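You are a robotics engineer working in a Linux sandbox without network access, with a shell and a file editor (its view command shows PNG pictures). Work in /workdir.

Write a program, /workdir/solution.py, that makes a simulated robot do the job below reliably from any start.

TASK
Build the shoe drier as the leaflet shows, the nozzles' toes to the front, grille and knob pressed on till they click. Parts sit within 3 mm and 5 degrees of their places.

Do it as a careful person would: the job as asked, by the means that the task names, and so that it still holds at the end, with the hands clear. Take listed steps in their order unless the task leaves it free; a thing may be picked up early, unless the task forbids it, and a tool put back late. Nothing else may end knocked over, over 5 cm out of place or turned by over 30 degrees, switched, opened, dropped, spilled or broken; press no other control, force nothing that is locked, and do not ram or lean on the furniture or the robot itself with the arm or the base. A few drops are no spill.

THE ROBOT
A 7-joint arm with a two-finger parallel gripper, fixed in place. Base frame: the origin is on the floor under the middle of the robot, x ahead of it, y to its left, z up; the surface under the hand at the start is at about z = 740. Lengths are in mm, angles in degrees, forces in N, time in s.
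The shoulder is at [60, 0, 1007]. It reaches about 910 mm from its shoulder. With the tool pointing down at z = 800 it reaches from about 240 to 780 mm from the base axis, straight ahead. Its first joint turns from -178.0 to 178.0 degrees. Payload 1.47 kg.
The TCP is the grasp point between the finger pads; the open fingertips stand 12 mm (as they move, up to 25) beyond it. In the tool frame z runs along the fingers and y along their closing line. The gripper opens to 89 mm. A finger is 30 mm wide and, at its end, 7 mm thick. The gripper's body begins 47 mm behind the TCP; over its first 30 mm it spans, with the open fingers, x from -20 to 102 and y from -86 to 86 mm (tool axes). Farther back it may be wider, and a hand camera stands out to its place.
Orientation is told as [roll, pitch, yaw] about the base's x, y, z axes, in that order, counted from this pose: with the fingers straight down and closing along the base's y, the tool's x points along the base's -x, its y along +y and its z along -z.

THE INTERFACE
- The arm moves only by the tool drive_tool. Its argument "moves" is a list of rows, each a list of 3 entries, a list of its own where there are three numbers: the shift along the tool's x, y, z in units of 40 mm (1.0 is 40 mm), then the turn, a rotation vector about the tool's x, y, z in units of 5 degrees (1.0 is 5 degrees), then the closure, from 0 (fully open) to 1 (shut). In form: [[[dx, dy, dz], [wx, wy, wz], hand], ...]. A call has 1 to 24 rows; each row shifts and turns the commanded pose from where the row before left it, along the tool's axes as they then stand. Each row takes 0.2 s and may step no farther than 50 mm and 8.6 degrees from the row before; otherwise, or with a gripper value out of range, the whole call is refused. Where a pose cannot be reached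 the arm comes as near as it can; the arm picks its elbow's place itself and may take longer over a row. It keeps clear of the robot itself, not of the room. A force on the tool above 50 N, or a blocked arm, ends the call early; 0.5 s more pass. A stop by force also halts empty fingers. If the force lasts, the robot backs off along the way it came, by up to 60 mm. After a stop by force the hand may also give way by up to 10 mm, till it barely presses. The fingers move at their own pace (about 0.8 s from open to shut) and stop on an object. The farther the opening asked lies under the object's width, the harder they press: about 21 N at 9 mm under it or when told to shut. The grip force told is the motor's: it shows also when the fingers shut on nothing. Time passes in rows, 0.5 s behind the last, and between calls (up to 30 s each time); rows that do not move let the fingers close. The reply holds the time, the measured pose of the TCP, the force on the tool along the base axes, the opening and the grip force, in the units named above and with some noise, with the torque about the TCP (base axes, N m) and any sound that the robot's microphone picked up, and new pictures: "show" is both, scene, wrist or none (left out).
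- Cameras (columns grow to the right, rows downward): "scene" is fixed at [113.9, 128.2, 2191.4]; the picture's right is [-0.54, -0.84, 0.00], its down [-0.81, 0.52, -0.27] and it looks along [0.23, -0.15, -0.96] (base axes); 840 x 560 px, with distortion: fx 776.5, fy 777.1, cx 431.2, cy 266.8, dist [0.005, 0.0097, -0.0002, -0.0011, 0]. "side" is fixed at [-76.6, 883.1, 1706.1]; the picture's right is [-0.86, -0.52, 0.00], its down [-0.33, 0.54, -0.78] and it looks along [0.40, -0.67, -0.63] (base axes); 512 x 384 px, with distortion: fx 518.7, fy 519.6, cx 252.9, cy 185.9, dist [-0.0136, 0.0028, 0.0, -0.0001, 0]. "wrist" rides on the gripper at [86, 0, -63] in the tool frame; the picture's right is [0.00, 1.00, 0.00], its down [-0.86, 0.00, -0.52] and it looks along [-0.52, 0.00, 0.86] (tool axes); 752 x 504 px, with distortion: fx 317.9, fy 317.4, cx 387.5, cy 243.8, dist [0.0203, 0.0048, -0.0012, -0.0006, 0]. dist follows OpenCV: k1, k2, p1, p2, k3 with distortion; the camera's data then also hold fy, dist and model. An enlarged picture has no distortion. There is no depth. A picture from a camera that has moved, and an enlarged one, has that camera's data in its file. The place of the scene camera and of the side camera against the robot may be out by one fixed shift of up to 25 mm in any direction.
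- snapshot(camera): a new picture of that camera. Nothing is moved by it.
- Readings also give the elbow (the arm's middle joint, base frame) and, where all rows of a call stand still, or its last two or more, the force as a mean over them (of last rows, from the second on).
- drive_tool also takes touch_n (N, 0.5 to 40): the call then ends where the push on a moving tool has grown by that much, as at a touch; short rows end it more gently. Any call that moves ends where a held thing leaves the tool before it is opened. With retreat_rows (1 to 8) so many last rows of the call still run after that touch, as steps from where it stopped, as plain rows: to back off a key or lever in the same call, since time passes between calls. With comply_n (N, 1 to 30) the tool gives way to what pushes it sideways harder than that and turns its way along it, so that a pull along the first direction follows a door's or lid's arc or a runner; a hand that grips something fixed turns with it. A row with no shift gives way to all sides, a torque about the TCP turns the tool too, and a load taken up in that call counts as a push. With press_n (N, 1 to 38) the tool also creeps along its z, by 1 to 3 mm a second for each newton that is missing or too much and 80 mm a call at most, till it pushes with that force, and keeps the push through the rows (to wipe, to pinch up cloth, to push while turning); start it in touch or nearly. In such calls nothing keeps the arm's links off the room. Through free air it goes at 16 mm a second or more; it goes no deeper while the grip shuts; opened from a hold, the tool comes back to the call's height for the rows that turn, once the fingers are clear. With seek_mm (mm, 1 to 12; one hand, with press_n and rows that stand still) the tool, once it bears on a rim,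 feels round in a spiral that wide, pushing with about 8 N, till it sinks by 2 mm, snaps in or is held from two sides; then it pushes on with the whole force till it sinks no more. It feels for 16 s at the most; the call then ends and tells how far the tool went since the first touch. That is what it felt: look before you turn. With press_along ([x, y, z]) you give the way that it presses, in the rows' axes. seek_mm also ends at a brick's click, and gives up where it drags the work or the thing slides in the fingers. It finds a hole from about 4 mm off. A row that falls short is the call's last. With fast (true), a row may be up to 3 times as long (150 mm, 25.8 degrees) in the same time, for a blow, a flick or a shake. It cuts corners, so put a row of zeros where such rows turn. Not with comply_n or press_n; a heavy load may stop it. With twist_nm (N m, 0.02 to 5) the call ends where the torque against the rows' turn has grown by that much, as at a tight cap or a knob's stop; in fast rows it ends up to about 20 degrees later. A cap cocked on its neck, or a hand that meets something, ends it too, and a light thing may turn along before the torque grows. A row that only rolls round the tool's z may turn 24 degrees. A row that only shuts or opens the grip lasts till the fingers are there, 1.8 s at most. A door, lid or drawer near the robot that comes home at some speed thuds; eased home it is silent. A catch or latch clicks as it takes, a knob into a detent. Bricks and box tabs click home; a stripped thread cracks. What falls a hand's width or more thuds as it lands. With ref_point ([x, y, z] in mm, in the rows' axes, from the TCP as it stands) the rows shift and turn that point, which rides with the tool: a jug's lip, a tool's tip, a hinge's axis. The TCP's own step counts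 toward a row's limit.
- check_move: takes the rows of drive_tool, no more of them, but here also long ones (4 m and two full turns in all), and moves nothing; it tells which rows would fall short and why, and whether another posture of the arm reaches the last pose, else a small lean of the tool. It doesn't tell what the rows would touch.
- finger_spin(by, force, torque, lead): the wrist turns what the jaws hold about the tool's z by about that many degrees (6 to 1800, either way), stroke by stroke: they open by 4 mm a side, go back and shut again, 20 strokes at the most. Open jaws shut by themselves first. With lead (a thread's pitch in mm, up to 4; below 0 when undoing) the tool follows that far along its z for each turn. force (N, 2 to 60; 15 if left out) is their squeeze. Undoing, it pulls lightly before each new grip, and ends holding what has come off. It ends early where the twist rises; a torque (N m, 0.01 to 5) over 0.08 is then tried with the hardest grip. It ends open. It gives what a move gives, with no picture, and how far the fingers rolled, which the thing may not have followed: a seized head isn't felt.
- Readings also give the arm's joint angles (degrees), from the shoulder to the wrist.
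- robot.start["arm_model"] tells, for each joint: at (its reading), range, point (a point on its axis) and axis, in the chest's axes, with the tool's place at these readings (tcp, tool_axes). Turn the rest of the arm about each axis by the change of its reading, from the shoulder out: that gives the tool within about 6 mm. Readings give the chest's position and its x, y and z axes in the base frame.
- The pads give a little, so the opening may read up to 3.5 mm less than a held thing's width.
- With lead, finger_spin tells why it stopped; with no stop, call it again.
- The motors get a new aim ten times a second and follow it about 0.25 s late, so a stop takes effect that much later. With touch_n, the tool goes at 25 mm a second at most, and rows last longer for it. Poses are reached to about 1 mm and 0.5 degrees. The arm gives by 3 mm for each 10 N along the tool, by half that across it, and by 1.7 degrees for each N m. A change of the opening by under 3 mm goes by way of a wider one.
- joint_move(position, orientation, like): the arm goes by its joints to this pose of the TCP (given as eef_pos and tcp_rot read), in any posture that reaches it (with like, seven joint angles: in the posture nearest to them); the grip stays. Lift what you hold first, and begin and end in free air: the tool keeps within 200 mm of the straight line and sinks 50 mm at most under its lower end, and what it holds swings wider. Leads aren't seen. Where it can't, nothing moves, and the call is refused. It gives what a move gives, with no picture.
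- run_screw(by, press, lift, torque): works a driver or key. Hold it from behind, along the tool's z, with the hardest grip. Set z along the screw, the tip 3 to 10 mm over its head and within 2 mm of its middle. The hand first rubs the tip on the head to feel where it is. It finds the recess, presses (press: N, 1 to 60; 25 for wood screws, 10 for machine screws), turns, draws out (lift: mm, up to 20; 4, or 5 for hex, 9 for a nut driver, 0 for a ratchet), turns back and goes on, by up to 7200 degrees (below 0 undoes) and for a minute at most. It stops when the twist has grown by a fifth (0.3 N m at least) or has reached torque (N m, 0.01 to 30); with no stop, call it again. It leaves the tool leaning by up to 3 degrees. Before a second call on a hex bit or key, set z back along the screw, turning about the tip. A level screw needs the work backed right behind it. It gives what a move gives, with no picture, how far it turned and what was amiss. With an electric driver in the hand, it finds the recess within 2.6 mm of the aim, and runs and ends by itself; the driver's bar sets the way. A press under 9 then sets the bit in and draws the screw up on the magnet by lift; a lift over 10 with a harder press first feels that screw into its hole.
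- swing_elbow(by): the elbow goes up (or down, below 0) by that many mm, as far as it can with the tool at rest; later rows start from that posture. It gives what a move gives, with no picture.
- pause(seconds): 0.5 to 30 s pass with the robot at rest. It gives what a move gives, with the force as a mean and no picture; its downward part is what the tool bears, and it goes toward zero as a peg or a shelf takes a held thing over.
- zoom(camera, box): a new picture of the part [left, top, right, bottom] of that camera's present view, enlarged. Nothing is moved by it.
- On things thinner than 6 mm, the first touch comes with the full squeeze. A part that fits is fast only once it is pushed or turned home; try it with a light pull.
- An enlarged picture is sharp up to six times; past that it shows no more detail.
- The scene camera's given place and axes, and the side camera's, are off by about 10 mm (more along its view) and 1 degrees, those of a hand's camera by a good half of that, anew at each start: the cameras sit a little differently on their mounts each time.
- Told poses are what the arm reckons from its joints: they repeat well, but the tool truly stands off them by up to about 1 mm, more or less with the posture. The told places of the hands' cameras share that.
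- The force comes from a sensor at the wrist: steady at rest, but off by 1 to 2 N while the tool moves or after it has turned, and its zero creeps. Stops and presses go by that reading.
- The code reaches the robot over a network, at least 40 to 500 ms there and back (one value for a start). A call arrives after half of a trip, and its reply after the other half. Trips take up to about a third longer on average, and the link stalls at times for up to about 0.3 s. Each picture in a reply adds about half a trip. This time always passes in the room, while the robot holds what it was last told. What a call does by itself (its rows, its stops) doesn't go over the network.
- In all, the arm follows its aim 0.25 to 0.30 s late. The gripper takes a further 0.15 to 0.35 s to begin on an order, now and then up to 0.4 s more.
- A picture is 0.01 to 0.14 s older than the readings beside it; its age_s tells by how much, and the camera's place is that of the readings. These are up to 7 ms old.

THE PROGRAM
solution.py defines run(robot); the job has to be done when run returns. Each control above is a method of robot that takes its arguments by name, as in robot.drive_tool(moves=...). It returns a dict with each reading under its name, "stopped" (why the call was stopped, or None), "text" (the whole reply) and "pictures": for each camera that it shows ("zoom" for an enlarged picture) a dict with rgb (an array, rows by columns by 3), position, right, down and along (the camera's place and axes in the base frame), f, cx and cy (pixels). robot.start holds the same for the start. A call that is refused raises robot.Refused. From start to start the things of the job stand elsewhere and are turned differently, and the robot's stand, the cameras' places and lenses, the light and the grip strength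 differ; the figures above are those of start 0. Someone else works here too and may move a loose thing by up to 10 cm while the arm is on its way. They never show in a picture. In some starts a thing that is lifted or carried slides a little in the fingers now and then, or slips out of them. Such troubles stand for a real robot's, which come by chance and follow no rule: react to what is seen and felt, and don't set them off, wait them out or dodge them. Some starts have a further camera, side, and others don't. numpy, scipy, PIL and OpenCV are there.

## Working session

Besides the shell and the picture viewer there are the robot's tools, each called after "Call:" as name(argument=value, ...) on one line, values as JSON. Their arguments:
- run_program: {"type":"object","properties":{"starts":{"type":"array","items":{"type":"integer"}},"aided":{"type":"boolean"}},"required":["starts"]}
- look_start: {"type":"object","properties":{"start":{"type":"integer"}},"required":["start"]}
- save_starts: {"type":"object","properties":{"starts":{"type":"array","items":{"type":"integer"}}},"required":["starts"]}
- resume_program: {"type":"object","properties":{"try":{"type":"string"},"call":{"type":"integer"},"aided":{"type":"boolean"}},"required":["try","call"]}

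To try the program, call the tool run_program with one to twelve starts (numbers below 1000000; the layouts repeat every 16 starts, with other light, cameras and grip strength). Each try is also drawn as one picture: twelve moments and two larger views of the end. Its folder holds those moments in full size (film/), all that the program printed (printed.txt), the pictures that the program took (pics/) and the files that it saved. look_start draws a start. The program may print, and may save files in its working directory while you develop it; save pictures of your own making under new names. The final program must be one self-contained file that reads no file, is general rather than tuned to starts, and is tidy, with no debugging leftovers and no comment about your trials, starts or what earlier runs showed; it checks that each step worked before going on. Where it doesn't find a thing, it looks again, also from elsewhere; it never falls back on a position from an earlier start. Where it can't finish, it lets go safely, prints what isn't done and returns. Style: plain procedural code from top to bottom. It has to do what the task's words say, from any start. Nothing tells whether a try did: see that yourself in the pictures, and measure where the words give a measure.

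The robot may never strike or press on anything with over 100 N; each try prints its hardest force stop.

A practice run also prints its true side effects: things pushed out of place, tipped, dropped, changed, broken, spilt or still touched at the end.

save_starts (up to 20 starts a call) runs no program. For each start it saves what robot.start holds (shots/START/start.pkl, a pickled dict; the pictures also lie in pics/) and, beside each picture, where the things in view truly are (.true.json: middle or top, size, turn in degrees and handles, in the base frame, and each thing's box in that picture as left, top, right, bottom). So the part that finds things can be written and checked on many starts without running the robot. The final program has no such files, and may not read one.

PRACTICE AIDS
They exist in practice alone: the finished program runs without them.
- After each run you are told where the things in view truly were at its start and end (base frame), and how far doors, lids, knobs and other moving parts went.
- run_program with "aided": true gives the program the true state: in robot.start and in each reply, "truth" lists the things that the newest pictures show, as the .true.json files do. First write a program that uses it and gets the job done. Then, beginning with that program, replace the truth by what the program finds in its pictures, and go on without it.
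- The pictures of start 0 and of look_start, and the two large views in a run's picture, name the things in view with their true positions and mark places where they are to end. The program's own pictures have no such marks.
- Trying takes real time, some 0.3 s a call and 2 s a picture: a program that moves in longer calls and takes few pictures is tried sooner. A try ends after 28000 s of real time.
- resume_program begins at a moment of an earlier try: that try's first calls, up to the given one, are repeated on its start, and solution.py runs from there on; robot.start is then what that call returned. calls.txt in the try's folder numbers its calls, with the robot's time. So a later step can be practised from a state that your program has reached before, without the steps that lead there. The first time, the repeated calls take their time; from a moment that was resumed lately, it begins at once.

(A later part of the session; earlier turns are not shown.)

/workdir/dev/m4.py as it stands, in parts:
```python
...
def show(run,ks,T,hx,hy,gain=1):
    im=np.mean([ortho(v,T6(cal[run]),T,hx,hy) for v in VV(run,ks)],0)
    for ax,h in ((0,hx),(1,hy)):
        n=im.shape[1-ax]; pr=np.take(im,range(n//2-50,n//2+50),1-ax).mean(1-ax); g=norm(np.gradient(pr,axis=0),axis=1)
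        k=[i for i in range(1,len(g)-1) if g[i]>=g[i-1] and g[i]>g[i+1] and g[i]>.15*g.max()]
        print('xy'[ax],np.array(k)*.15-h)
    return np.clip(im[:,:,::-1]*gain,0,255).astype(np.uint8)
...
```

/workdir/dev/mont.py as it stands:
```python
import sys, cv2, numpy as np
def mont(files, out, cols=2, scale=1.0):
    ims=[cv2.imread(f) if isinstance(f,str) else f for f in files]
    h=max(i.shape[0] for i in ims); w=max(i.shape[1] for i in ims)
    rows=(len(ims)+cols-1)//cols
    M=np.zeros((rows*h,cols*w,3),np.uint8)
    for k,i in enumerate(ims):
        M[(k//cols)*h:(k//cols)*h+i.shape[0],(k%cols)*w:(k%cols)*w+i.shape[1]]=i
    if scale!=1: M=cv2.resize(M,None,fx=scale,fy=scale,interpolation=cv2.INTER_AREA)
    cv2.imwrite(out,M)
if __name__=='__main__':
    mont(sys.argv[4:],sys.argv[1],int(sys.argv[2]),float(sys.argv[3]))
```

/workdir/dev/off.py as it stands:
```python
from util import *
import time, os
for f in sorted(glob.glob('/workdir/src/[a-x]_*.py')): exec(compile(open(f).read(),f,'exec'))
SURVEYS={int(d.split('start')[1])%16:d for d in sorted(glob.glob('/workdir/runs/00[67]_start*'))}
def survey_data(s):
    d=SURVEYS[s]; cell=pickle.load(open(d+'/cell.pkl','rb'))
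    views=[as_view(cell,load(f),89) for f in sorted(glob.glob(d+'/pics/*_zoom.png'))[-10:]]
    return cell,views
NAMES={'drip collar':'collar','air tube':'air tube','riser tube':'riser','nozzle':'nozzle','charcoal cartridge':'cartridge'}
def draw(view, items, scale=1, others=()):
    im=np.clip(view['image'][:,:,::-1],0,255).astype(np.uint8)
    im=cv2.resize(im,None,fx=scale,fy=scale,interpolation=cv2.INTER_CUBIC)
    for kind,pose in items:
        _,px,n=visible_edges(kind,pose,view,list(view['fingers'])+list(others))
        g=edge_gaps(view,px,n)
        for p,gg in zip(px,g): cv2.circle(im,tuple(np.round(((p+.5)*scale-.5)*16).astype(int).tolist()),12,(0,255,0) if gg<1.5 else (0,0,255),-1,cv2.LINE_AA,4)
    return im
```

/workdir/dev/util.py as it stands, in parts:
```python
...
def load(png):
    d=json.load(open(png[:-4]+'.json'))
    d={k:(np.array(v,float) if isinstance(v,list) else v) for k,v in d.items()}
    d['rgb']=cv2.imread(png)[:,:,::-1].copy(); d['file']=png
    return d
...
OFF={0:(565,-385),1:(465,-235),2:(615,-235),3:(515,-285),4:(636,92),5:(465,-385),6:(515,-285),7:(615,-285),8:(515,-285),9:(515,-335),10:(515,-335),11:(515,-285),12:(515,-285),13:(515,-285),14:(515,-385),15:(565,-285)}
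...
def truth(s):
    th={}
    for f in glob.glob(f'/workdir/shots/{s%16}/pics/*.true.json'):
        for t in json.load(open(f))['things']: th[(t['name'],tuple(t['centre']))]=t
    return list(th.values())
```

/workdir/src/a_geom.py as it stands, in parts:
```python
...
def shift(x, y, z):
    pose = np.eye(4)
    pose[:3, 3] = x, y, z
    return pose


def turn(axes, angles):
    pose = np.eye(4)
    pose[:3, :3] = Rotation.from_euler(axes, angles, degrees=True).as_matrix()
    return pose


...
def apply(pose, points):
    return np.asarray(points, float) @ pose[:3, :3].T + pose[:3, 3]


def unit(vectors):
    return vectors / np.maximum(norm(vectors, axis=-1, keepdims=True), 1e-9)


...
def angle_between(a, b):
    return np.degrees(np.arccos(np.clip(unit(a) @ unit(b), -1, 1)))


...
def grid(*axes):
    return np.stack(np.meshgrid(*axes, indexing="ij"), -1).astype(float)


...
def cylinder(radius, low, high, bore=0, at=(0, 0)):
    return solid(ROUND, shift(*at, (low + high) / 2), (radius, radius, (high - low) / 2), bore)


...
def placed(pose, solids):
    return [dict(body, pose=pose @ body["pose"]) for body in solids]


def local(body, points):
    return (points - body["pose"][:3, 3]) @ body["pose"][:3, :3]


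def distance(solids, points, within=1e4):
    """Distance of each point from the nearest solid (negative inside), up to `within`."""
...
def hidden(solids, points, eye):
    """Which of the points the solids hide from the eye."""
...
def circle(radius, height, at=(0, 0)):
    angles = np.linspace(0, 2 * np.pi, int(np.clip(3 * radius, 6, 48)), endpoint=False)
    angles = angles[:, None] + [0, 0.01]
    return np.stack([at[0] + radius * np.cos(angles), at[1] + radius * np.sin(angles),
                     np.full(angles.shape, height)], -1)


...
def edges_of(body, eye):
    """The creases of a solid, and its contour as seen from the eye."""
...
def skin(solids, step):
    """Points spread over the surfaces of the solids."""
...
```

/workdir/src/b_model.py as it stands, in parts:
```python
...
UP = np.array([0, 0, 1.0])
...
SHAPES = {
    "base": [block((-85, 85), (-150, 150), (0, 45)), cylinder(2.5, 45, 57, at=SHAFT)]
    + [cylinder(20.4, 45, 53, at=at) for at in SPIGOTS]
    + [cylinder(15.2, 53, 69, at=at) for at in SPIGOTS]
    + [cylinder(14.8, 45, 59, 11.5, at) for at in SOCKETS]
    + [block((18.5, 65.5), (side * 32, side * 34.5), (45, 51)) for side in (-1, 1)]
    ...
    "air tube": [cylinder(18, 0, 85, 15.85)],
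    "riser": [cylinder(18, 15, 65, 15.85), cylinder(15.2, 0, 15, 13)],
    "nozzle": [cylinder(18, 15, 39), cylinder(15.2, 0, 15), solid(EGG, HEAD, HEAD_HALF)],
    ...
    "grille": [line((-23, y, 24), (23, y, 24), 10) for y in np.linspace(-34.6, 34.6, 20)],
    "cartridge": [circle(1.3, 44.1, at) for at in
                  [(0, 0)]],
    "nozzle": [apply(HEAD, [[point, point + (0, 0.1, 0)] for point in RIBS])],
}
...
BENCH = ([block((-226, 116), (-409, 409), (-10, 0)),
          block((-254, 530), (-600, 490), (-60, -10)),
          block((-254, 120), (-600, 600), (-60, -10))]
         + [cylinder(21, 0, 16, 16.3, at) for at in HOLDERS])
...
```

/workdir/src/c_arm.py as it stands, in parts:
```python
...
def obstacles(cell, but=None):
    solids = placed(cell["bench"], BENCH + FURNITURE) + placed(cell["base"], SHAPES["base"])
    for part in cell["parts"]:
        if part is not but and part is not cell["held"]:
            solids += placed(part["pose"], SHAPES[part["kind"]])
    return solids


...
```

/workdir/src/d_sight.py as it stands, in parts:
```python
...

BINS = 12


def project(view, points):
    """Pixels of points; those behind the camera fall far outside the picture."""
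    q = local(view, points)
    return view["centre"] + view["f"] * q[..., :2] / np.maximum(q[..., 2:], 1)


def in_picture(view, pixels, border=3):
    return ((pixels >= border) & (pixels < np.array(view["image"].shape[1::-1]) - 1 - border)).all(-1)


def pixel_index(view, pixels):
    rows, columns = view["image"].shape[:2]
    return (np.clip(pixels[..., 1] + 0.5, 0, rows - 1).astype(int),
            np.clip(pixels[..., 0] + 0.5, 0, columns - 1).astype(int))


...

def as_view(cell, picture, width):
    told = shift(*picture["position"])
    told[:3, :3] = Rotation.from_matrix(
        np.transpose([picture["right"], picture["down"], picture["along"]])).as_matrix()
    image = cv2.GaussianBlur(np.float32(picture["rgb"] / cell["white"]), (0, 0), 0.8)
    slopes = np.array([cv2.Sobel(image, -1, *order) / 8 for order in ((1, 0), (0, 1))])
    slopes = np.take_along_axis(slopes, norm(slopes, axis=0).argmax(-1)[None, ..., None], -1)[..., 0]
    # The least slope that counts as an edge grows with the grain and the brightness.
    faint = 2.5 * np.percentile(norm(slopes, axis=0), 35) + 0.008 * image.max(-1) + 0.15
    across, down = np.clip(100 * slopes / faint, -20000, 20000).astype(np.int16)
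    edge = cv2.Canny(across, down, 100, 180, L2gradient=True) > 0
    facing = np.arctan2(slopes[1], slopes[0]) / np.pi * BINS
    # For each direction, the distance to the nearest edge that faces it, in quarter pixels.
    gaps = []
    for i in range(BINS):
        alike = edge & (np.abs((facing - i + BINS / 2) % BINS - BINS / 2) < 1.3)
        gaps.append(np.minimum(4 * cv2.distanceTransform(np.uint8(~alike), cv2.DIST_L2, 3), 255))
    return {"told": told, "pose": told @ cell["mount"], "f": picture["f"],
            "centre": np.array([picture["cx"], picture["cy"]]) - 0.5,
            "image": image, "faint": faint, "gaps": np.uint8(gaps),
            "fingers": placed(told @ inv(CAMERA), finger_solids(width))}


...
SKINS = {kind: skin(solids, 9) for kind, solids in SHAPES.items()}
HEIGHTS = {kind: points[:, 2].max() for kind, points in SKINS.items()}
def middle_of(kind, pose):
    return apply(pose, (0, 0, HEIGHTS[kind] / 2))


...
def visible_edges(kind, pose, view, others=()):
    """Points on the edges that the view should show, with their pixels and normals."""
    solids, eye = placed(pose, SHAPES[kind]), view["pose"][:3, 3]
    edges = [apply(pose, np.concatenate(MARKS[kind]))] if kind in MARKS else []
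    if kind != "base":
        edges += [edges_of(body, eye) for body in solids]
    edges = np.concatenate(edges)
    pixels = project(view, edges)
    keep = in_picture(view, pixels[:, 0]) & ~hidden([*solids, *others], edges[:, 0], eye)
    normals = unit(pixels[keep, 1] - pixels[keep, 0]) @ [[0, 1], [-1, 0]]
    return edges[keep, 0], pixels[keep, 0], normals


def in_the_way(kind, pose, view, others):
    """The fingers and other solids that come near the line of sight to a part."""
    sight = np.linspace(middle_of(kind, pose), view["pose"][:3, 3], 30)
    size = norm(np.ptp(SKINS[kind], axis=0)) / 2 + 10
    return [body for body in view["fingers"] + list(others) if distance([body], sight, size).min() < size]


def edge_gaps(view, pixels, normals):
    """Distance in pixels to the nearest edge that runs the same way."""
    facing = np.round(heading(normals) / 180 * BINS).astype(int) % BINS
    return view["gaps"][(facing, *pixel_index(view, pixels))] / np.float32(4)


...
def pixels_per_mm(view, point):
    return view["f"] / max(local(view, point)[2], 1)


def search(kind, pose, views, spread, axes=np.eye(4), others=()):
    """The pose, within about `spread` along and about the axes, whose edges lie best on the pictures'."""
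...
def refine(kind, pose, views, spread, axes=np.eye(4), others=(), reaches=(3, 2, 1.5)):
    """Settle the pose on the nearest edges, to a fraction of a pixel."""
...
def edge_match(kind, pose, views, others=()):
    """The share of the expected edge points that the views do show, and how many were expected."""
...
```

View /workdir/v/m.png

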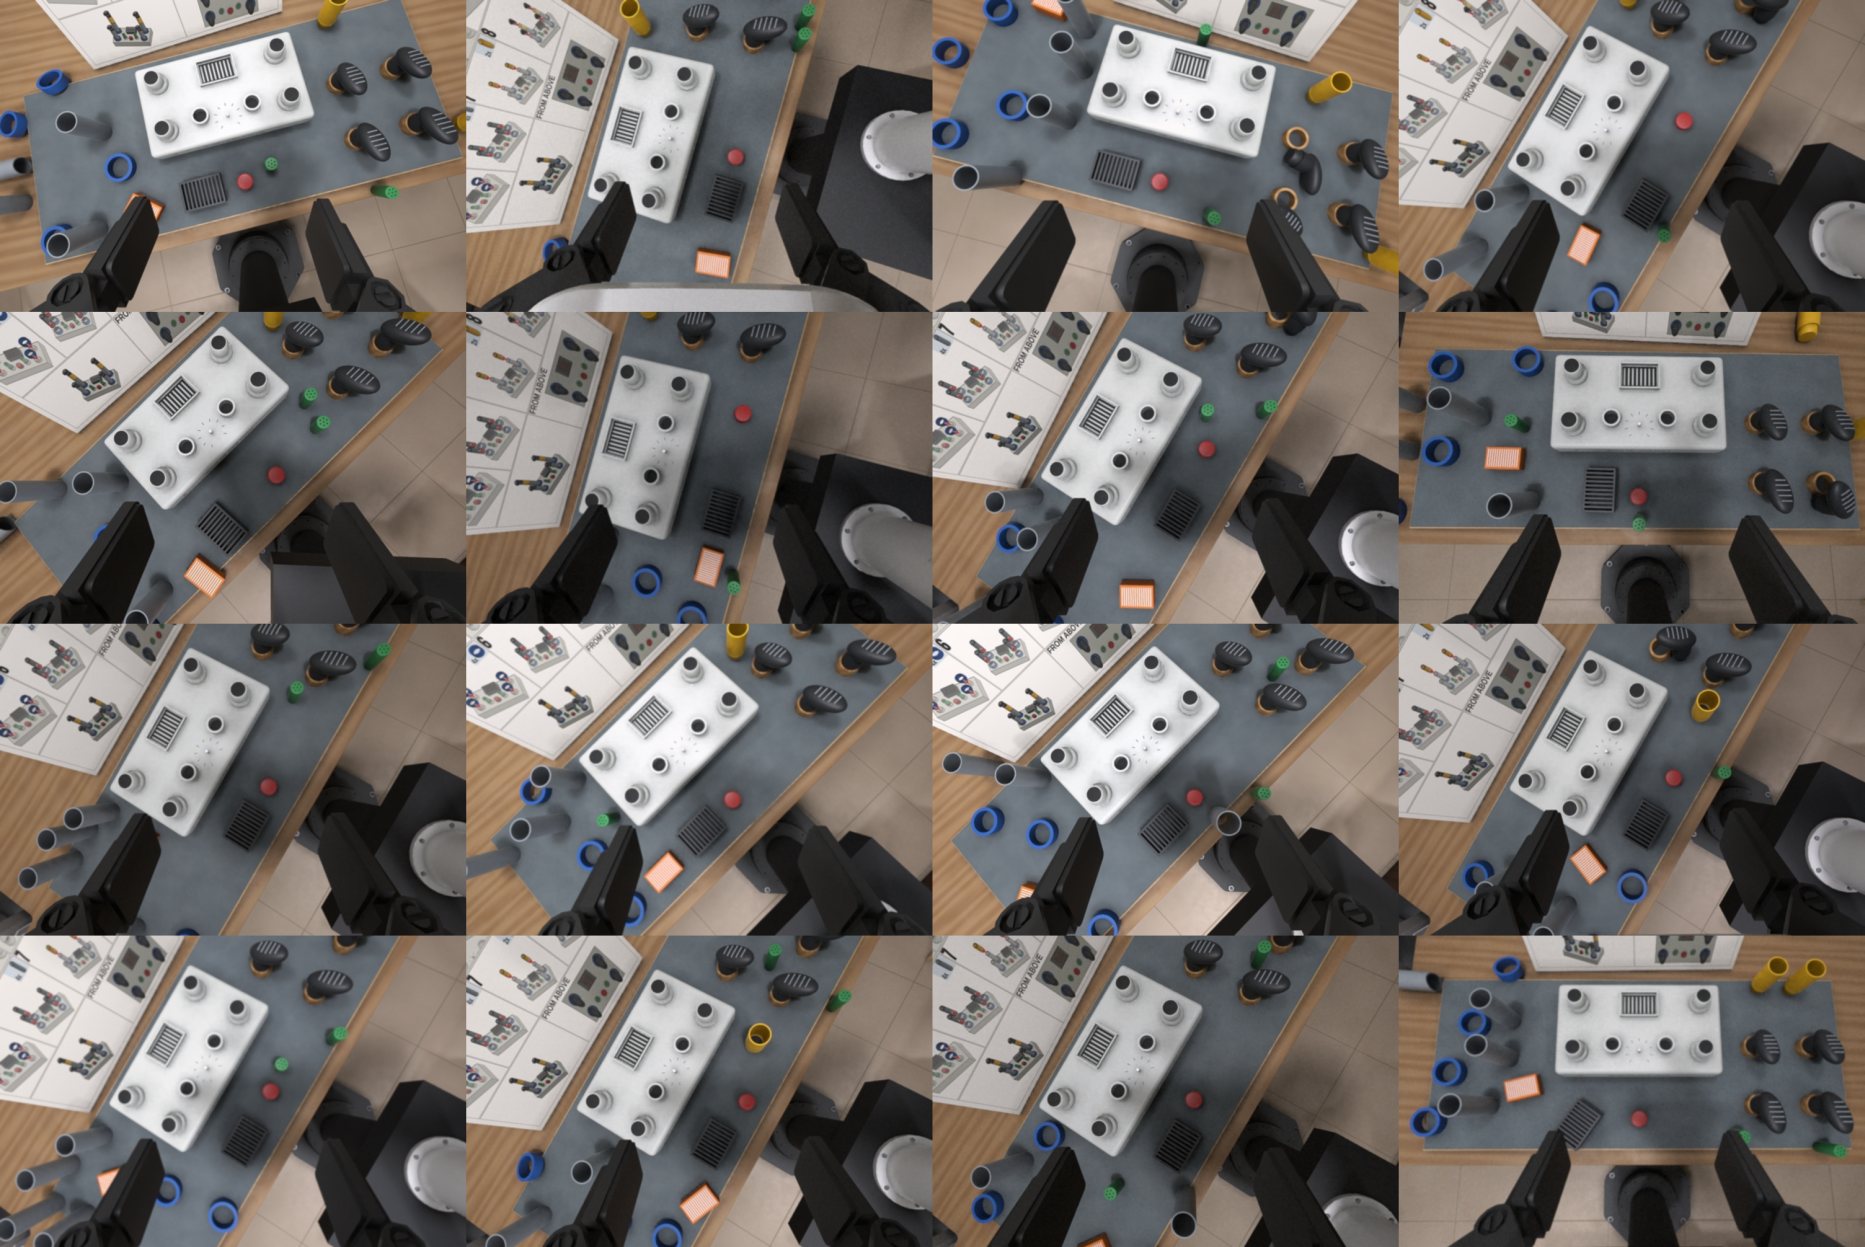

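```bash
cd /workdir && cat > dev/t3.py <<'EOF'
from off import *
from collections import defaultdict
S=defaultdict(list)
for s in range(16):
    cell,views=survey_data(s)
    for t in truth(s):
        k=NAMES[t['name']]; c=np.array(t['centre'],float)+[1.5,0,0]
        if abs(c[2]-HEIGHTS[k]/2-750)>1 and abs(c[2]-HEIGHTS[k]/2-740)>1 and k!='nozzle': continue
        if k=='nozzle':
            if s in (2,): continue
            pose=shift(*c)@turn('z',t['turn_deg']-90 if 'turn_deg' in t else t.get('yaw',t.get('turn'))-90)@shift(-12,0,-34)
        else: pose=shift(*c)@shift(0,0,-HEIGHTS[k]/2)
        P=apply(pose,skin(SHAPES[k],4)); sol=placed(pose,SHAPES[k])
        for v in views:
            eye=v['pose'][:3,3]; px=project(v,P)
            ok=in_picture(v,px)&~hidden(sol+v['fingers'],P,eye)
            # interior only
            w=unit(P-eye); 
            for d in np.eye(3): 
                for sg in (-2,2): ok&=hidden(sol,P+sg*d+w*150,eye)
            S[k].append(v['image'][pixel_index(v,px[ok])])
    for name,(x,y,z) in (('mat',(-110,0,0)),('mat',(100,-200,0)),('mat',(-100,-400,0)),('wood',(-100,-520,-10)),('wood',(200,-400,-10)),('wood',(-240,0,-10))):
        P=apply(cell['base'],grid(np.arange(-4,5,2)+x,np.arange(-4,5,2)+y,[z]).reshape(-1,3))
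        for v in views:
            eye=v['pose'][:3,3]; px=project(v,P); ok=in_picture(v,px)&~hidden(placed(cell['base'],SHAPES['base'])+v['fingers'],P,eye)
            S[name].append(v['image'][pixel_index(v,px[ok])])
for k,l in S.items():
    c=np.concatenate(l); h=cv2.cvtColor(np.float32(c[None]/255),cv2.COLOR_RGB2HSV)[0]
    print(k,len(c)); print(np.percentile(h,[2,10,25,50,75,90,98],axis=0).T)
EOF
cd dev && python3 -c "
from util import *
print(truth(0)[0])" && python3 t3.py
```

```text
{'name': 'drip collar', 'centre': [733.0, 285.0, 756.0], 'size': [54.0, 54.0, 16.0], 'yaw': 9.0, 'tilt': 19, 'foot_top_z': [739.0, 774.0], 'box': [166, 230, 196, 258]}
nozzle 107665
[[ 17.01  29.34 164.41 220.36 230.53 249.12 327.92]
 [  0.01   0.03   0.05   0.07   0.09   0.27   0.52]
 [  0.07   0.1    0.13   0.18   0.26   0.37   0.51]]
collar 30013
[[214.17 218.25 219.11 220.14 221.43 223.39 248.82]
 [  0.1    0.34   0.49   0.58   0.64   0.69   0.74]
 [  0.16   0.21   0.27   0.43   0.62   0.72   0.8 ]]
air tube 74748
[[ 13.48  26.53 205.4  212.88 219.24 231.23 331.28]
 [  0.01   0.03   0.06   0.08   0.11   0.13   0.21]
 [  0.17   0.22   0.26   0.31   0.36   0.41   0.59]]
riser 22358
[[34.   36.94 39.2  40.94 41.91 42.56 47.49]
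 [ 0.1   0.53  0.67  0.77  0.82  0.84  0.87]
 [ 0.18  0.28  0.35  0.46  0.55  0.63  0.75]]
cartridge 17674
[[ 47.69 111.45 132.78 136.63 139.77 149.56 194.88]
 [  0.08   0.21   0.33   0.42   0.49   0.53   0.57]
 [  0.1    0.14   0.17   0.23   0.38   0.54   0.66]]
mat 7157
[[ 39.49 201.82 205.41 207.64 209.56 211.59 215.12]
 [  0.05   0.1    0.11   0.12   0.13   0.13   0.75]
 [  0.21   0.29   0.33   0.38   0.44   0.48   0.53]]
wood 5384
[[26.33 27.19 27.73 28.31 28.94 29.69 36.74]
 [ 0.28  0.32  0.38  0.41  0.43  0.44  0.48]
 [ 0.28  0.34  0.45  0.52  0.58  0.64  0.75]]
```

```bash
cd /workdir && python3 - <<'EOF'
s=open('src/b_model.py').read()
s=s.replace('''    "cartridge": [circle(1.3, 44.1, at) for at in
                  [(0, 0)]],
''','''    "cartridge": [circle(1.3, 44.1)],
''')
open('src/b_model.py','w').write(s)
s=open('src/d_sight.py').read()
s=s.replace('''"image": image, "faint": faint, "gaps": np.uint8(gaps),''','''"image": image, "faint": faint, "gaps": np.uint8(gaps),
            "hsv": cv2.cvtColor(image / 255, cv2.COLOR_RGB2HSV),''')
open('src/d_sight.py','w').write(s)
EOF
cat > src/e_find.py <<'EOF'


# ---------------------------------------------------------------- finding the loose parts

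KIT = {"knob": 1, "cartridge": 2, "riser": 2, "collar": 4, "filter": 1, "air tube": 4, "grille": 1, "nozzle": 4}

# Ranges of hue, saturation and brightness.
COLOURS = {
    "knob": ((-15, 10), (0.35, 1), (0.1, 2)),
    "cartridge": ((115, 160), (0.25, 1), (0.06, 2)),
    "riser": ((34, 55), (0.55, 1), (0.1, 2)),
    "collar": ((208, 235), (0.3, 1), (0.1, 2)),
    "filter": ((5, 27), (0.1, 1), (0.25, 2)),
    "air tube": ((0, 360), (0, 0.22), (0.06, 0.62)),
    "grille": ((0, 360), (0, 0.3), (0, 0.33)),
    "nozzle": ((0, 360), (0, 0.3), (0, 0.33)),
}

# The least turn about its z after which a part looks the same; the others are round.
PERIODS = {"filter": 180, "grille": 180, "nozzle": 360}
TWO_ENDED = ("collar", "air tube")


def coloured(kind, view, pixels):
    low, high = np.transpose(COLOURS[kind])
    above = view["hsv"][pixel_index(view, pixels)] - low
    above[..., 0] %= 360
    return ((above >= 0) & (above <= high - low)).all(-1)


def colour_match(kind, pose, views, others=()):
    points, hits = apply(pose, SKINS[kind]), [np.zeros(0)]
    for view in views:
        pixels = project(view, points)
        keep = in_picture(view, pixels) & ~hidden(in_the_way(kind, pose, view, others), points, view["pose"][:3, 3])
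        hits.append(coloured(kind, view, pixels[keep]))
    hits = np.concatenate(hits)
    return hits.sum() / max(len(hits), 1)


def likeness(kind, pose, views, others=()):
    """How well the views bear out a part at this pose, from 0 to 1."""
    share, count = edge_match(kind, pose, views, others)
    return share * min(count / 30, 1) * min(colour_match(kind, pose, views, others) / 0.55, 1)


def attitudes(kind, upright, step):
    """The ways in which a part rests on a level surface, with its middle over the origin."""
    tilts = [turn("x", 90)] + [turn("x", 180)] * (kind not in TWO_ENDED)
    if kind in PERIODS:
        tilts = [turn("x", 90), turn("x", -90)] if kind == "nozzle" else tilts + [turn("y", 90)]
    poses = []
    for tilt in [np.eye(4)] if upright else tilts:
        pose = tilt @ shift(0, 0, -HEIGHTS[kind] / 2)
        pose = shift(0, 0, -apply(pose, SKINS[kind])[:, 2].min()) @ pose
        period = PERIODS.get(kind, 1) if abs(tilt[2, 2]) > 0.5 else 180 if kind in TWO_ENDED else 360
        poses += [turn("z", yaw) @ pose for yaw in range(0, period, step)]
    return poses


def on_ground(cell, spots):
    """The points of the table, the mat or the base's lid at these places on the bench."""
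    points = apply(cell["bench"], np.insert(spots, 2, -10, axis=-1))
    for frame, body in ((cell["bench"], BENCH[0]), (cell["base"], SHAPES["base"][0])):
        body, = placed(frame, [body])
        over = (np.abs(local(body, points)) < body["half"])[..., :2].all(-1)
        points[over, 2] = body["pose"][2, 3] + body["half"][2]
    return points


def best_views(views, point, others, count):
    """The nearest views in which the space round the point is in sight."""
    probes = point + np.array([[0, 0, 20], [25, 0, 20], [-25, 0, 20], [0, 25, 20], [0, -25, 20], [0, 0, 70]])
    costs = []
    for view in views:
        eye = view["pose"][:3, 3]
        seen = in_picture(view, project(view, probes)) & ~hidden(view["fingers"] + others, probes, eye)
        costs.append(norm(eye - point) + 600 * (1 - seen.mean()) if seen.mean() > 0.4 else np.inf)
    return [views[i] for i in np.argsort(costs)[:count] if np.isfinite(costs[i])]


def tiles_in(cell, views):
    """The bench in squares: for each, points on the ground and the views that show it best."""
    tiles, square = [], grid(*[np.arange(-22.5, 23, 3)] * 2).reshape(-1, 2)
    for spot in grid(range(-235, 250, 48), range(-552, 553, 48)).reshape(-1, 2):
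        points = on_ground(cell, spot + square)
        seen = best_views(views, points.mean(0), placed(cell["base"], SHAPES["base"][:1]), 3)
        if len(seen) > 1:
            tiles.append((points, seen))
    return tiles


def guesses(kind, poses, tiles):
    """For each tile that shows the part's colour, the likeliest place of one of the resting poses."""
    found = []
    for points, views in tiles:
        middle, best = points.mean(0), (0, None)
        for pose in poses:
            sample = apply(pose, SKINS[kind][::len(SKINS[kind]) // 16])
            tint = np.mean([coloured(kind, view, project(view, points[:, None] + sample)) for view in views], (0, 2))
            if tint.max() < 0.2:
                break
            places, scores = points[tint > 0.4], []
            if len(places):
                for view in views:
                    edges, _, normals = visible_edges(kind, shift(*middle) @ pose, view)
                    gaps = edge_gaps(view, project(view, places[:, None] - middle + edges), normals)
                    scores.append(1 / (1 + (gaps / (2.5 * pixels_per_mm(view, middle))) ** 2))
                scores = np.hstack(scores + [np.zeros((len(places), 5))]).mean(1) * np.minimum(tint[tint > 0.4] + 0.3, 1)
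                best = max(best, (scores.max(), shift(*places[scores.argmax()]) @ pose), key=lambda pair: pair[0])
        if best[0] > 0.4:
            found.append(best)
    return sorted(found, key=lambda pair: -pair[0])


def fitted(kind, pose, views, others, reach=3):
    """The best fit near a resting pose, with its likeness: level, or leaning if that is clearly better."""
    fits = []
    for spread, handicap in (((reach, reach, 0, 0, 0, 8), 0), ((reach, reach, 4, 10, 10, 8), 0.06)):
        fit = refine(kind, search(kind, pose, views, spread, others=others), views, spread, others=others)
        fits.append((likeness(kind, fit, views, others) - handicap, fit))
        if fits[0][0] > 0.85:
            break
    return max(fits, key=lambda pair: pair[0])


def overlaps(cell, kind, pose):
    """Whether a part at this pose would share its room with a known one."""
    filled = [dict(body, bore=0) for part in cell["parts"] for body in placed(part["pose"], SHAPES[part["kind"]])]
    return (distance(filled, apply(pose, SKINS[kind]), 5) < 1).mean() > 0.12


def missing(cell, kind):
    return KIT[kind] - sum(part["kind"] == kind for part in cell["parts"])


def find_parts(cell, views):
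    """Add the parts that are not known yet, as far as the views show them."""
    tiles, fits = tiles_in(cell, views), {kind: [] for kind in KIT}
    for upright, enough in ((True, 0.68), (False, 0.55)):
        for kind in KIT:
            if not missing(cell, kind):
                continue
            others, tried = obstacles(cell), []
            for _, pose in guesses(kind, attitudes(kind, upright, 15), tiles):
                middle = middle_of(kind, pose)
                if len(tried) < missing(cell, kind) + 4 and not overlaps(cell, kind, pose) \
                        and all(norm(middle - other) > 12 for other in tried):
                    tried.append(middle)
                    fits[kind].append(fitted(kind, pose, best_views(views, middle, [], 4), others))
            for score, pose in sorted(fits[kind], key=lambda pair: -pair[0]):
                ok = score > enough and missing(cell, kind) and not overlaps(cell, kind, pose)
                trace("fit", kind, upright, round(score, 2), bool(ok), overlaps(cell, kind, pose), middle_of(kind, pose), pose[:3, 2])
                if score > enough and missing(cell, kind) and not overlaps(cell, kind, pose):
                    cell["parts"].append({"kind": kind, "pose": pose, "place": None})
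EOF
cat > dev/t4.py <<'EOF'
from off import *
import off
LOG=[]
off.trace=lambda *a: LOG.append(a)
for s in map(int,sys.argv[1:]):
    cell,views=survey_data(s); LOG.clear()
    t=time.time(); find_parts(cell,views); print('layout',s,'time',round(time.time()-t,1),'missing',{k:missing(cell,k) for k in KIT if missing(cell,k)})
    for k in KIT:
        L=[a for a in LOG if a[1]==k]
        print('  ',k,[float(a[3]) for a in L if a[4]],'rej',[float(a[3]) for a in L if not a[4] and not a[5]][:2],end=';')
    print()
    for t in truth(s):
        k=NAMES[t['name']]; c=np.array(t['centre'])
        P=[p for p in cell['parts'] if p['kind']==k]
        d=[apply(p['pose'],(12*(k=='nozzle'),0,HEIGHTS[k]/2))-c for p in P]
        i=np.argmin(norm(d,axis=1)); tl=angle_between(P[i]['pose'][:3,2],UP)
        if norm(d[i])>3.5 or abs(tl-t.get('tilt',0))>3: print('   OFF',k,c,d[i],round(tl),t.get('tilt'))
    pickle.dump(cell,open(f'/workdir/dev/cell{s}.pkl','wb'))
EOF
cd dev && export OMP_NUM_THREADS=1 OPENBLAS_NUM_THREADS=1; (python3 t4.py 0 1 2 3 > /tmp/a.txt 2>&1 & python3 t4.py 4 5 6 7 > /tmp/b.txt 2>&1; wait; cat /tmp/a.txt /tmp/b.txt)
```

```text
layout 0 time 39.3 missing {}
   knob [0.92] rej [];   cartridge [0.93, 0.67] rej [0.64];   riser [0.86, 0.82] rej [];   collar [0.94, 0.89, 0.88, 0.83] rej [];   filter [0.84] rej [];   air tube [0.91, 0.89, 0.87, 0.79] rej [0.32, 0.26];   grille [0.93] rej [];   nozzle [0.91, 0.91, 0.85, 0.85] rej [];
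   OFF cartridge [ 358. -288.  762.] [-0.29 -0.72  0.37] 180 0
layout 1 time 70.0 missing {}
   knob [0.86] rej [];   cartridge [0.72, 0.65] rej [0.62];   riser [0.8, 0.77] rej [];   collar [0.95, 0.91, 0.84, 0.75] rej [];   filter [0.72] rej [];   air tube [0.86, 0.68, 0.67, 0.65] rej [0.68, 0.67];   grille [0.75] rej [];   nozzle [0.83, 0.7, 0.68, 0.63] rej [0.63, 0.28];
   OFF cartridge [ 281. -134.  772.] [-1.35 -0.46  0.19] 180 0
layout 2 time 46.0 missing {'nozzle': 1}
   knob [0.88] rej [];   cartridge [0.9, 0.8] rej [];   riser [0.84, 0.84] rej [];   collar [0.95, 0.95, 0.92, 0.9] rej [];   filter [0.69] rej [];   air tube [0.87, 0.82, 0.82, 0.81] rej [0.24, 0.2];   grille [0.91] rej [];   nozzle [0.82, 0.82, 0.77] rej [0.43];
   OFF nozzle [ 572. -143.  769.] [-92.68  30.14  14.57] 1 92
layout 3 time 35.6 missing {}
   knob [0.91] rej [];   cartridge [0.79, 0.77] rej [];   riser [0.87, 0.67] rej [];   collar [0.93, 0.92, 0.91, 0.9] rej [];   filter [0.87] rej [];   air tube [0.91, 0.88, 0.85, 0.82] rej [0.31, 0.29];   grille [0.91] rej [];   nozzle [0.86, 0.86, 0.82, 0.72] rej [];
layout 4 time 50.6 missing {}
   knob [0.94] rej [];   cartridge [0.84, 0.81] rej [];   riser [0.89, 0.85] rej [];   collar [0.95, 0.94, 0.93, 0.85] rej [];   filter [0.83] rej [];   air tube [0.89, 0.85, 0.84, 0.85] rej [0.4, 0.3];   grille [0.82] rej [];   nozzle [0.89, 0.88, 0.85, 0.83] rej [];
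layout 5 time 66.5 missing {}
   knob [0.87] rej [];   cartridge [0.77, 0.68] rej [0.66];   riser [0.81, 0.8] rej [];   collar [0.93, 0.9, 0.9, 0.86] rej [];   filter [0.84] rej [];   air tube [0.79, 0.78, 0.77, 0.65] rej [0.65, 0.33];   grille [0.8] rej [];   nozzle [0.85, 0.79, 0.79, 0.72] rej [];
   OFF cartridge [285. 136. 772.] [ 0.52 -0.92  0.36] 180 0
layout 6 time 39.6 missing {}
   knob [0.78] rej [];   cartridge [0.8, 0.75] rej [];   riser [0.75, 0.59] rej [];   collar [0.9, 0.88, 0.85, 0.84] rej [];   filter [0.8] rej [];   air tube [0.85, 0.8, 0.76, 0.69] rej [0.29, 0.28];   grille [0.76] rej [];   nozzle [0.83, 0.78, 0.74, 0.7] rej [];
layout 7 time 36.6 missing {}
   knob [0.93] rej [];   cartridge [0.87, 0.86] rej [];   riser [0.85, 0.67] rej [];   collar [0.93, 0.92, 0.92, 0.87] rej [];   filter [0.77] rej [];   air tube [0.94, 0.89, 0.86, 0.74] rej [0.24, 0.24];   grille [0.87] rej [];   nozzle [0.85, 0.79, 0.76, 0.68] rej [];
```

```bash
cd /workdir/dev && cat > t5.py <<'EOF'
from off import *
import off
off.trace=lambda *a: None
ims=[]
def crop(v,kind,pose,others):
    im=draw(v,[(kind,pose)],3,others); c=(project(v,middle_of(kind,pose))*3).astype(int)
    im=cv2.copyMakeBorder(im,150,150,150,150,cv2.BORDER_CONSTANT); c=np.clip(c,0,[752*3,504*3]); return im[c[1]:c[1]+300,c[0]:c[0]+300]
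for s,kind in ((1,'cartridge'),(1,'air tube'),(1,'nozzle'),(6,'riser'),(2,'filter'),(2,'X')):
    _,views=survey_data(s); cell=pickle.load(open(f'cell{s}.pkl','rb'))
    if kind=='X':
        kind='nozzle'
        g=[p for sc,p in guesses(kind,attitudes(kind,False,15),tiles_in(cell,views)) if norm(middle_of(kind,p)-[572,-143,769])<30]
        print(len(g)); 
        if not g: g=[shift(572,-143,750)@attitudes(kind,False,15)[0]]
        V=best_views(views,middle_of(kind,g[0]),[],4); sc,pose=fitted(kind,g[0],V,obstacles(cell)); p={'pose':pose}; print(sc)
    else:
        P=[p for p in cell['parts'] if p['kind']==kind]
        p=min(P,key=lambda p: likeness(kind,p['pose'],best_views(views,middle_of(kind,p['pose']),[],4),obstacles(cell,p)))
    V=best_views(views,middle_of(kind,p['pose']),[],4)
    print(s,kind,edge_match(kind,p['pose'],V,obstacles(cell,p)),colour_match(kind,p['pose'],V,obstacles(cell,p)))
    ims+=[crop(v,kind,p['pose'],obstacles(cell,p)) for v in (V+V)[:3]]
mont(ims,'/workdir/v/m.png',6)
EOF
python3 t5.py; python3 -m cProfile -s tottime t4.py 3 | head -30
```

```text
1 cartridge (np.float64(0.6486486486486487), 296) 0.5666666666666667
1 air tube (np.float64(0.6530612244897959), 588) 0.7194029850746269
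1 nozzle (np.float64(0.6338383838383839), 396) 0.7893309222423146
6 riser (np.float64(0.5934182590233545), 942) 0.9142857142857143
2 filter (np.float64(0.6915422885572139), 804) 0.9645833333333333
2
0.4306784660766962
2 nozzle (np.float64(0.4306784660766962), 678) 0.9084561675717611
layout 3 time 39.1 missing {}
   knob [0.91] rej [];   cartridge [0.79, 0.77] rej [];   riser [0.87, 0.67] rej [];   collar [0.93, 0.92, 0.91, 0.9] rej [];   filter [0.87] rej [];   air tube [0.91, 0.88, 0.85, 0.82] rej [0.31, 0.29];   grille [0.91] rej [];   nozzle [0.86, 0.86, 0.82, 0.72] rej [];
         10996068 function calls (10979586 primitive calls) in 41.198 seconds

   Ordered by: internal time

   ncalls  tottime  percall  cumtime  percall filename:lineno(function)
    26410    5.567    0.000    8.331    0.000 e_find.py:24(coloured)
    56268    4.829    0.000    6.942    0.000 d_sight.py:8(project)
  1127996    4.069    0.000    4.069    0.000 {method 'reduce' of 'numpy.ufunc' objects}
        9    3.521    0.391   31.124    3.458 e_find.py:93(guesses)
   252062    2.786    0.000    2.786    0.000 a_geom.py:95(local)
    15901    2.549    0.000    6.881    0.000 a_geom.py:128(hidden)
   190657    2.197    0.000    3.324    0.000 a_geom.py:121(passage)
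    12347    1.831    0.000    2.755    0.000 d_sight.py:131(edge_gaps)
    79198    0.824    0.000    1.645    0.000 a_geom.py:155(line)
    44411    0.723    0.000    1.990    0.000 a_geom.py:148(circle)
    27114    0.712    0.000    6.341    0.000 a_geom.py:162(edges_of)
       10    0.709    0.071    1.367    0.137 d_sight.py:38(as_view)
    55545    0.656    0.000    0.671    0.000 a_geom.py:43(apply)
   208967    0.651    0.000    0.657    0.000 _methods.py:98(_clip)
    39240    0.569    0.000    1.460    0.000 d_sight.py:18(pixel_index)
   192034    0.561    0.000    1.004    0.000 _linalg.py:2623(norm)
    12830    0.540    0.000   12.009    0.001 d_sight.py:111(visible_edges)
    29271    0.410    0.000    0.979    0.000 a_geom.py:99(distance)
    45137    0.374    0.000    0.556    0.000 function_base.py:26(linspace)
   153809    0.370    0.000    0.370    0.000 {method 'astype' of 'numpy.ndarray' objects}
   287857    0.277    0.000    0.277    0.000 {built-in method numpy.array}
      120    0.260    0.002    0.260    0.002 {distanceTransform}
   682984    0.251    0.000    1.368    0.000 {method 'sum' of 'numpy.ndarray' objects}
```

View /workdir/v/m.png

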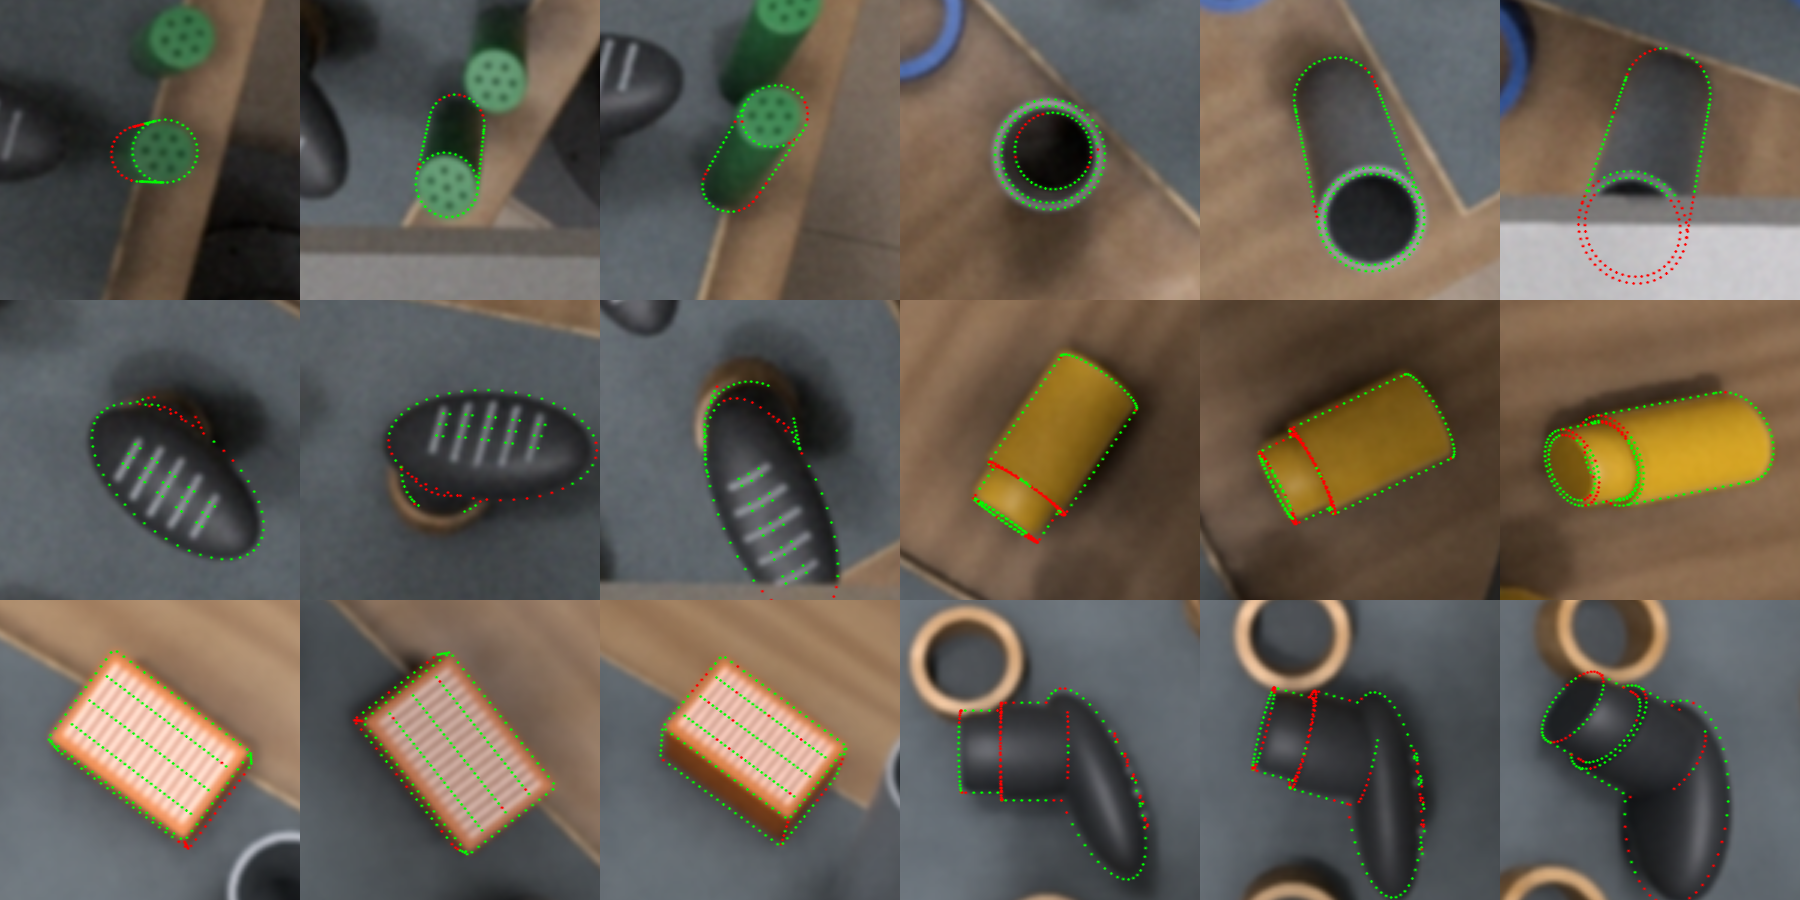

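```bash
cd /workdir && python3 - <<'EOF'
s=open('src/b_model.py').read()
s=s.replace('cylinder(15.2, 0, 15, 13)]','cylinder(15.2, 0, 15)]')
s=s.replace('''"cartridge": [circle(1.3, 44.1)],''','''"cartridge": [circle(radius, 44.1) for radius in (1.3, 4.7)],''')
open('src/b_model.py','w').write(s)
s=open('src/d_sight.py').read()
s=s.replace('''    if kind != "base":
        edges += [edges_of(body, eye) for body in solids]
''','''    for body in solids if kind != "base" else []:
        # Creases where two solids of a part meet hardly show.
        own = edges_of(body, eye)
        edges.append(own[distance([other for other in solids if other is not body], own[:, 0], 4) > 3.5])
''')
s=s.replace('''            "hsv": cv2.cvtColor(image / 255, cv2.COLOR_RGB2HSV),
''','').replace('''"gaps": np.uint8(gaps),''','''"gaps": np.uint8(gaps), "colours": colour_masks(image),''')
s=s.replace('''BINS = 12

''','''BINS = 12

# Ranges of hue, saturation and brightness.
COLOURS = {
    "knob": ((-15, 10), (0.35, 1), (0.08, 2)),
    "cartridge": ((100, 170), (0.22, 1), (0.04, 2)),
    "riser": ((34, 55), (0.55, 1), (0.08, 2)),
    "collar": ((208, 235), (0.3, 1), (0.08, 2)),
    "filter": ((5, 27), (0.1, 1), (0.25, 2)),
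    "air tube": ((0, 360), (0, 0.22), (0.05, 0.62)),
    "grille": ((0, 360), (0, 0.3), (0, 0.3)),
    "nozzle": ((0, 360), (0, 0.3), (0, 0.3)),
}

''')
s=s.replace('''def as_view(''','''def colour_masks(image):
    hsv, masks = cv2.cvtColor(image / 255, cv2.COLOR_RGB2HSV), {}
    for kind, ranges in COLOURS.items():
        low, high = np.float32(ranges).T
        above = hsv - low
        above[..., 0] %= 360
        masks[kind] = cv2.inRange(above, np.zeros(3), np.float64(high - low)) > 0
    return masks


def as_view(''')
open('src/d_sight.py','w').write(s)
s=open('src/e_find.py').read()
a=s.index('# Ranges of hue'); b=s.index('# The least turn')
s=s[:a]+s[b:]
a=s.index('    low, high = np.transpose(COLOURS'); b=s.index('def colour_match')
s=s[:a]+'    return view["colours"][kind][pixel_index(view, pixels)]\n\n\n'+s[b:]
s=s.replace('np.arange(-22.5, 23, 3)','np.arange(-22, 23, 4)')
s=s.replace('''fits.append((likeness(kind, fit, views, others) - handicap, fit))''','''fits.append((likeness(kind, fit, views, others) - handicap - 0.06 * (fit[2, 2] < -0.5), fit))''')
s=s.replace('(False, 0.55)','(False, 0.5)')
open('src/e_find.py','w').write(s)
EOF
cd dev && export OMP_NUM_THREADS=1 OPENBLAS_NUM_THREADS=1; (python3 t4.py 0 1 2 3 4 5 6 7 > /tmp/a.txt 2>&1 & python3 t4.py 8 9 10 11 12 13 14 15 > /tmp/b.txt 2>&1; wait; cat /tmp/a.txt /tmp/b.txt | sed 's/ rej \[\]//g')
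```

```text
layout 0 time 25.6 missing {}
   knob [0.93];   cartridge [0.84, 0.77];   riser [0.94, 0.91];   collar [0.94, 0.89, 0.88, 0.83];   filter [0.84];   air tube [0.91, 0.91, 0.87, 0.79] rej [0.26, 0.25];   grille [0.93];   nozzle [0.95, 0.95, 0.93, 0.93];
layout 1 time 29.3 missing {}
   knob [0.85];   cartridge [0.7, 0.59] rej [0.65, 0.56];   riser [0.88, 0.85];   collar [0.95, 0.9, 0.81, 0.74];   filter [0.72];   air tube [0.86, 0.68, 0.68, 0.65] rej [0.68, 0.68];   grille [0.75];   nozzle [0.88, 0.83, 0.73, 0.72];
   OFF cartridge [ 281. -134.  772.] [-1.37 -0.49  0.19] 180 0
   OFF cartridge [ 285. -175.  772.] [-0.71 -0.9   0.19] 180 0
layout 2 time 24.4 missing {}
   knob [0.88];   cartridge [0.82, 0.78];   riser [0.94, 0.92];   collar [0.95, 0.95, 0.92, 0.9];   filter [0.69];   air tube [0.87, 0.82, 0.82, 0.78] rej [0.25, 0.23];   grille [0.91];   nozzle [0.93, 0.92, 0.83, 0.53];
layout 3 time 18.9 missing {}
   knob [0.9];   cartridge [0.74, 0.7];   riser [0.86, 0.78];   collar [0.92, 0.92, 0.9, 0.9];   filter [0.87];   air tube [0.91, 0.88, 0.85, 0.81] rej [0.27, 0.27];   grille [0.91];   nozzle [0.95, 0.91, 0.89, 0.79];
layout 4 time 32.6 missing {}
   knob [0.94];   cartridge [0.77, 0.74];   riser [0.92, 0.91];   collar [0.95, 0.94, 0.93, 0.86];   filter [0.82];   air tube [0.89, 0.85, 0.84, 0.85] rej [0.34, 0.28];   grille [0.86];   nozzle [0.95, 0.94, 0.93, 0.91];
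layout 5 time 38.3 missing {}
   knob [0.88];   cartridge [0.7, 0.61] rej [0.61];   riser [0.87, 0.86];   collar [0.93, 0.9, 0.89, 0.51] rej [0.51];   filter [0.84];   air tube [0.79, 0.79, 0.78, 0.65] rej [0.65, 0.28];   grille [0.8];   nozzle [0.93, 0.91, 0.88, 0.81];
   OFF collar [431. 364. 757.] [-1.02  0.27 -5.37] 3 21
layout 6 time 22.7 missing {}
   knob [0.78];   cartridge [0.72, 0.69];   riser [0.85, 0.71];   collar [0.91, 0.88, 0.84, 0.83];   filter [0.81];   air tube [0.84, 0.81, 0.76, 0.69] rej [0.29, 0.29];   grille [0.76];   nozzle [0.9, 0.86, 0.78, 0.74];
layout 7 time 20.7 missing {}
   knob [0.97];   cartridge [0.79, 0.78];   riser [0.92, 0.76];   collar [0.93, 0.93, 0.92, 0.87];   filter [0.77];   air tube [0.94, 0.88, 0.86, 0.74] rej [0.26, 0.24];   grille [0.83];   nozzle [0.92, 0.9, 0.86, 0.78];
layout 8 time 23.7 missing {}
   knob [0.9];   cartridge [0.76, 0.73];   riser [0.92, 0.89];   collar [0.94, 0.93, 0.92, 0.89];   filter [0.85];   air tube [0.9, 0.86, 0.85, 0.82] rej [0.29, 0.28];   grille [0.87];   nozzle [0.94, 0.94, 0.92, 0.91];
layout 9 time 14.5 missing {}
   knob [0.93];   cartridge [0.74, 0.71] rej [0.68];   riser [0.87, 0.84];   collar [0.94, 0.93, 0.92, 0.76];   filter [0.73];   air tube [0.87, 0.79, 0.77, 0.75] rej [0.28, 0.27];   grille [0.85];   nozzle [0.94, 0.93, 0.87, 0.86];
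   OFF cartridge [ 633. -267.  772.] [-0.7  -0.48 -0.09] 180 0
layout 10 time 16.6 missing {}
   knob [0.98];   cartridge [0.76, 0.78] rej [0.67];   riser [0.93, 0.81];   collar [0.94, 0.92, 0.89, 0.89];   filter [0.88];   air tube [0.97, 0.92, 0.86, 0.86] rej [0.28, 0.28];   grille [0.87];   nozzle [0.96, 0.94, 0.94, 0.94];
   OFF cartridge [309. -88. 762.] [ 0.03 -0.06 -0.18] 179 0
layout 11 time 35.4 missing {}
   knob [0.89];   cartridge [0.72, 0.64] rej [0.6];   riser [0.9, 0.84];   collar [0.93, 0.91, 0.9, 0.89];   filter [0.82];   air tube [0.74, 0.73, 0.85, 0.76] rej [0.3, 0.27];   grille [0.8];   nozzle [0.9, 0.87, 0.82, 0.74];
   OFF cartridge [ 711. -201.  762.] [-1.62  0.78 -2.97] 178 0
layout 12 time 36.0 missing {}
   knob [0.89];   cartridge [0.75, 0.73];   riser [0.84, 0.72];   collar [0.92, 0.91, 0.9, 0.84];   filter [0.73] rej [0.49, 0.52];   air tube [0.86, 0.85, 0.8, 0.79] rej [0.27, 0.25];   grille [0.8];   nozzle [0.91, 0.89, 0.88, 0.87];
layout 13 time 19.6 missing {}
   knob [0.89];   cartridge [0.73, 0.7];   riser [0.93, 0.89];   collar [0.92, 0.92, 0.91, 0.88];   filter [0.77];   air tube [0.86, 0.83, 0.8, 0.79] rej [0.32, 0.31];   grille [0.87];   nozzle [0.93, 0.93, 0.93, 0.91];
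layout 14 time 34.6 missing {}
   knob [0.91];   cartridge [0.79, 0.7];   riser [0.92, 0.92];   collar [0.94, 0.94, 0.88, 0.87];   filter [0.87];   air tube [0.82, 0.77, 0.75, 0.81] rej [0.27, 0.26];   grille [0.87];   nozzle [0.94, 0.91, 0.9, 0.87];
layout 15 time 45.1 missing {}
   knob [0.91];   cartridge [0.73, 0.61] rej [0.61, 0.6];   riser [0.79, 0.75];   collar [0.9, 0.87, 0.82, 0.8];   filter [0.72] rej [0.48];   air tube [0.68, 0.67, 0.65, 0.61] rej [0.67, 0.65];   grille [0.77];   nozzle [0.83, 0.8, 0.8, 0.74];
   OFF cartridge [ 383. -291.  772.] [ 1.38  2.8  -2.44] 178 0
   OFF cartridge [ 407. -129.  772.] [ 1.99  1.98 -0.53] 180 0
```

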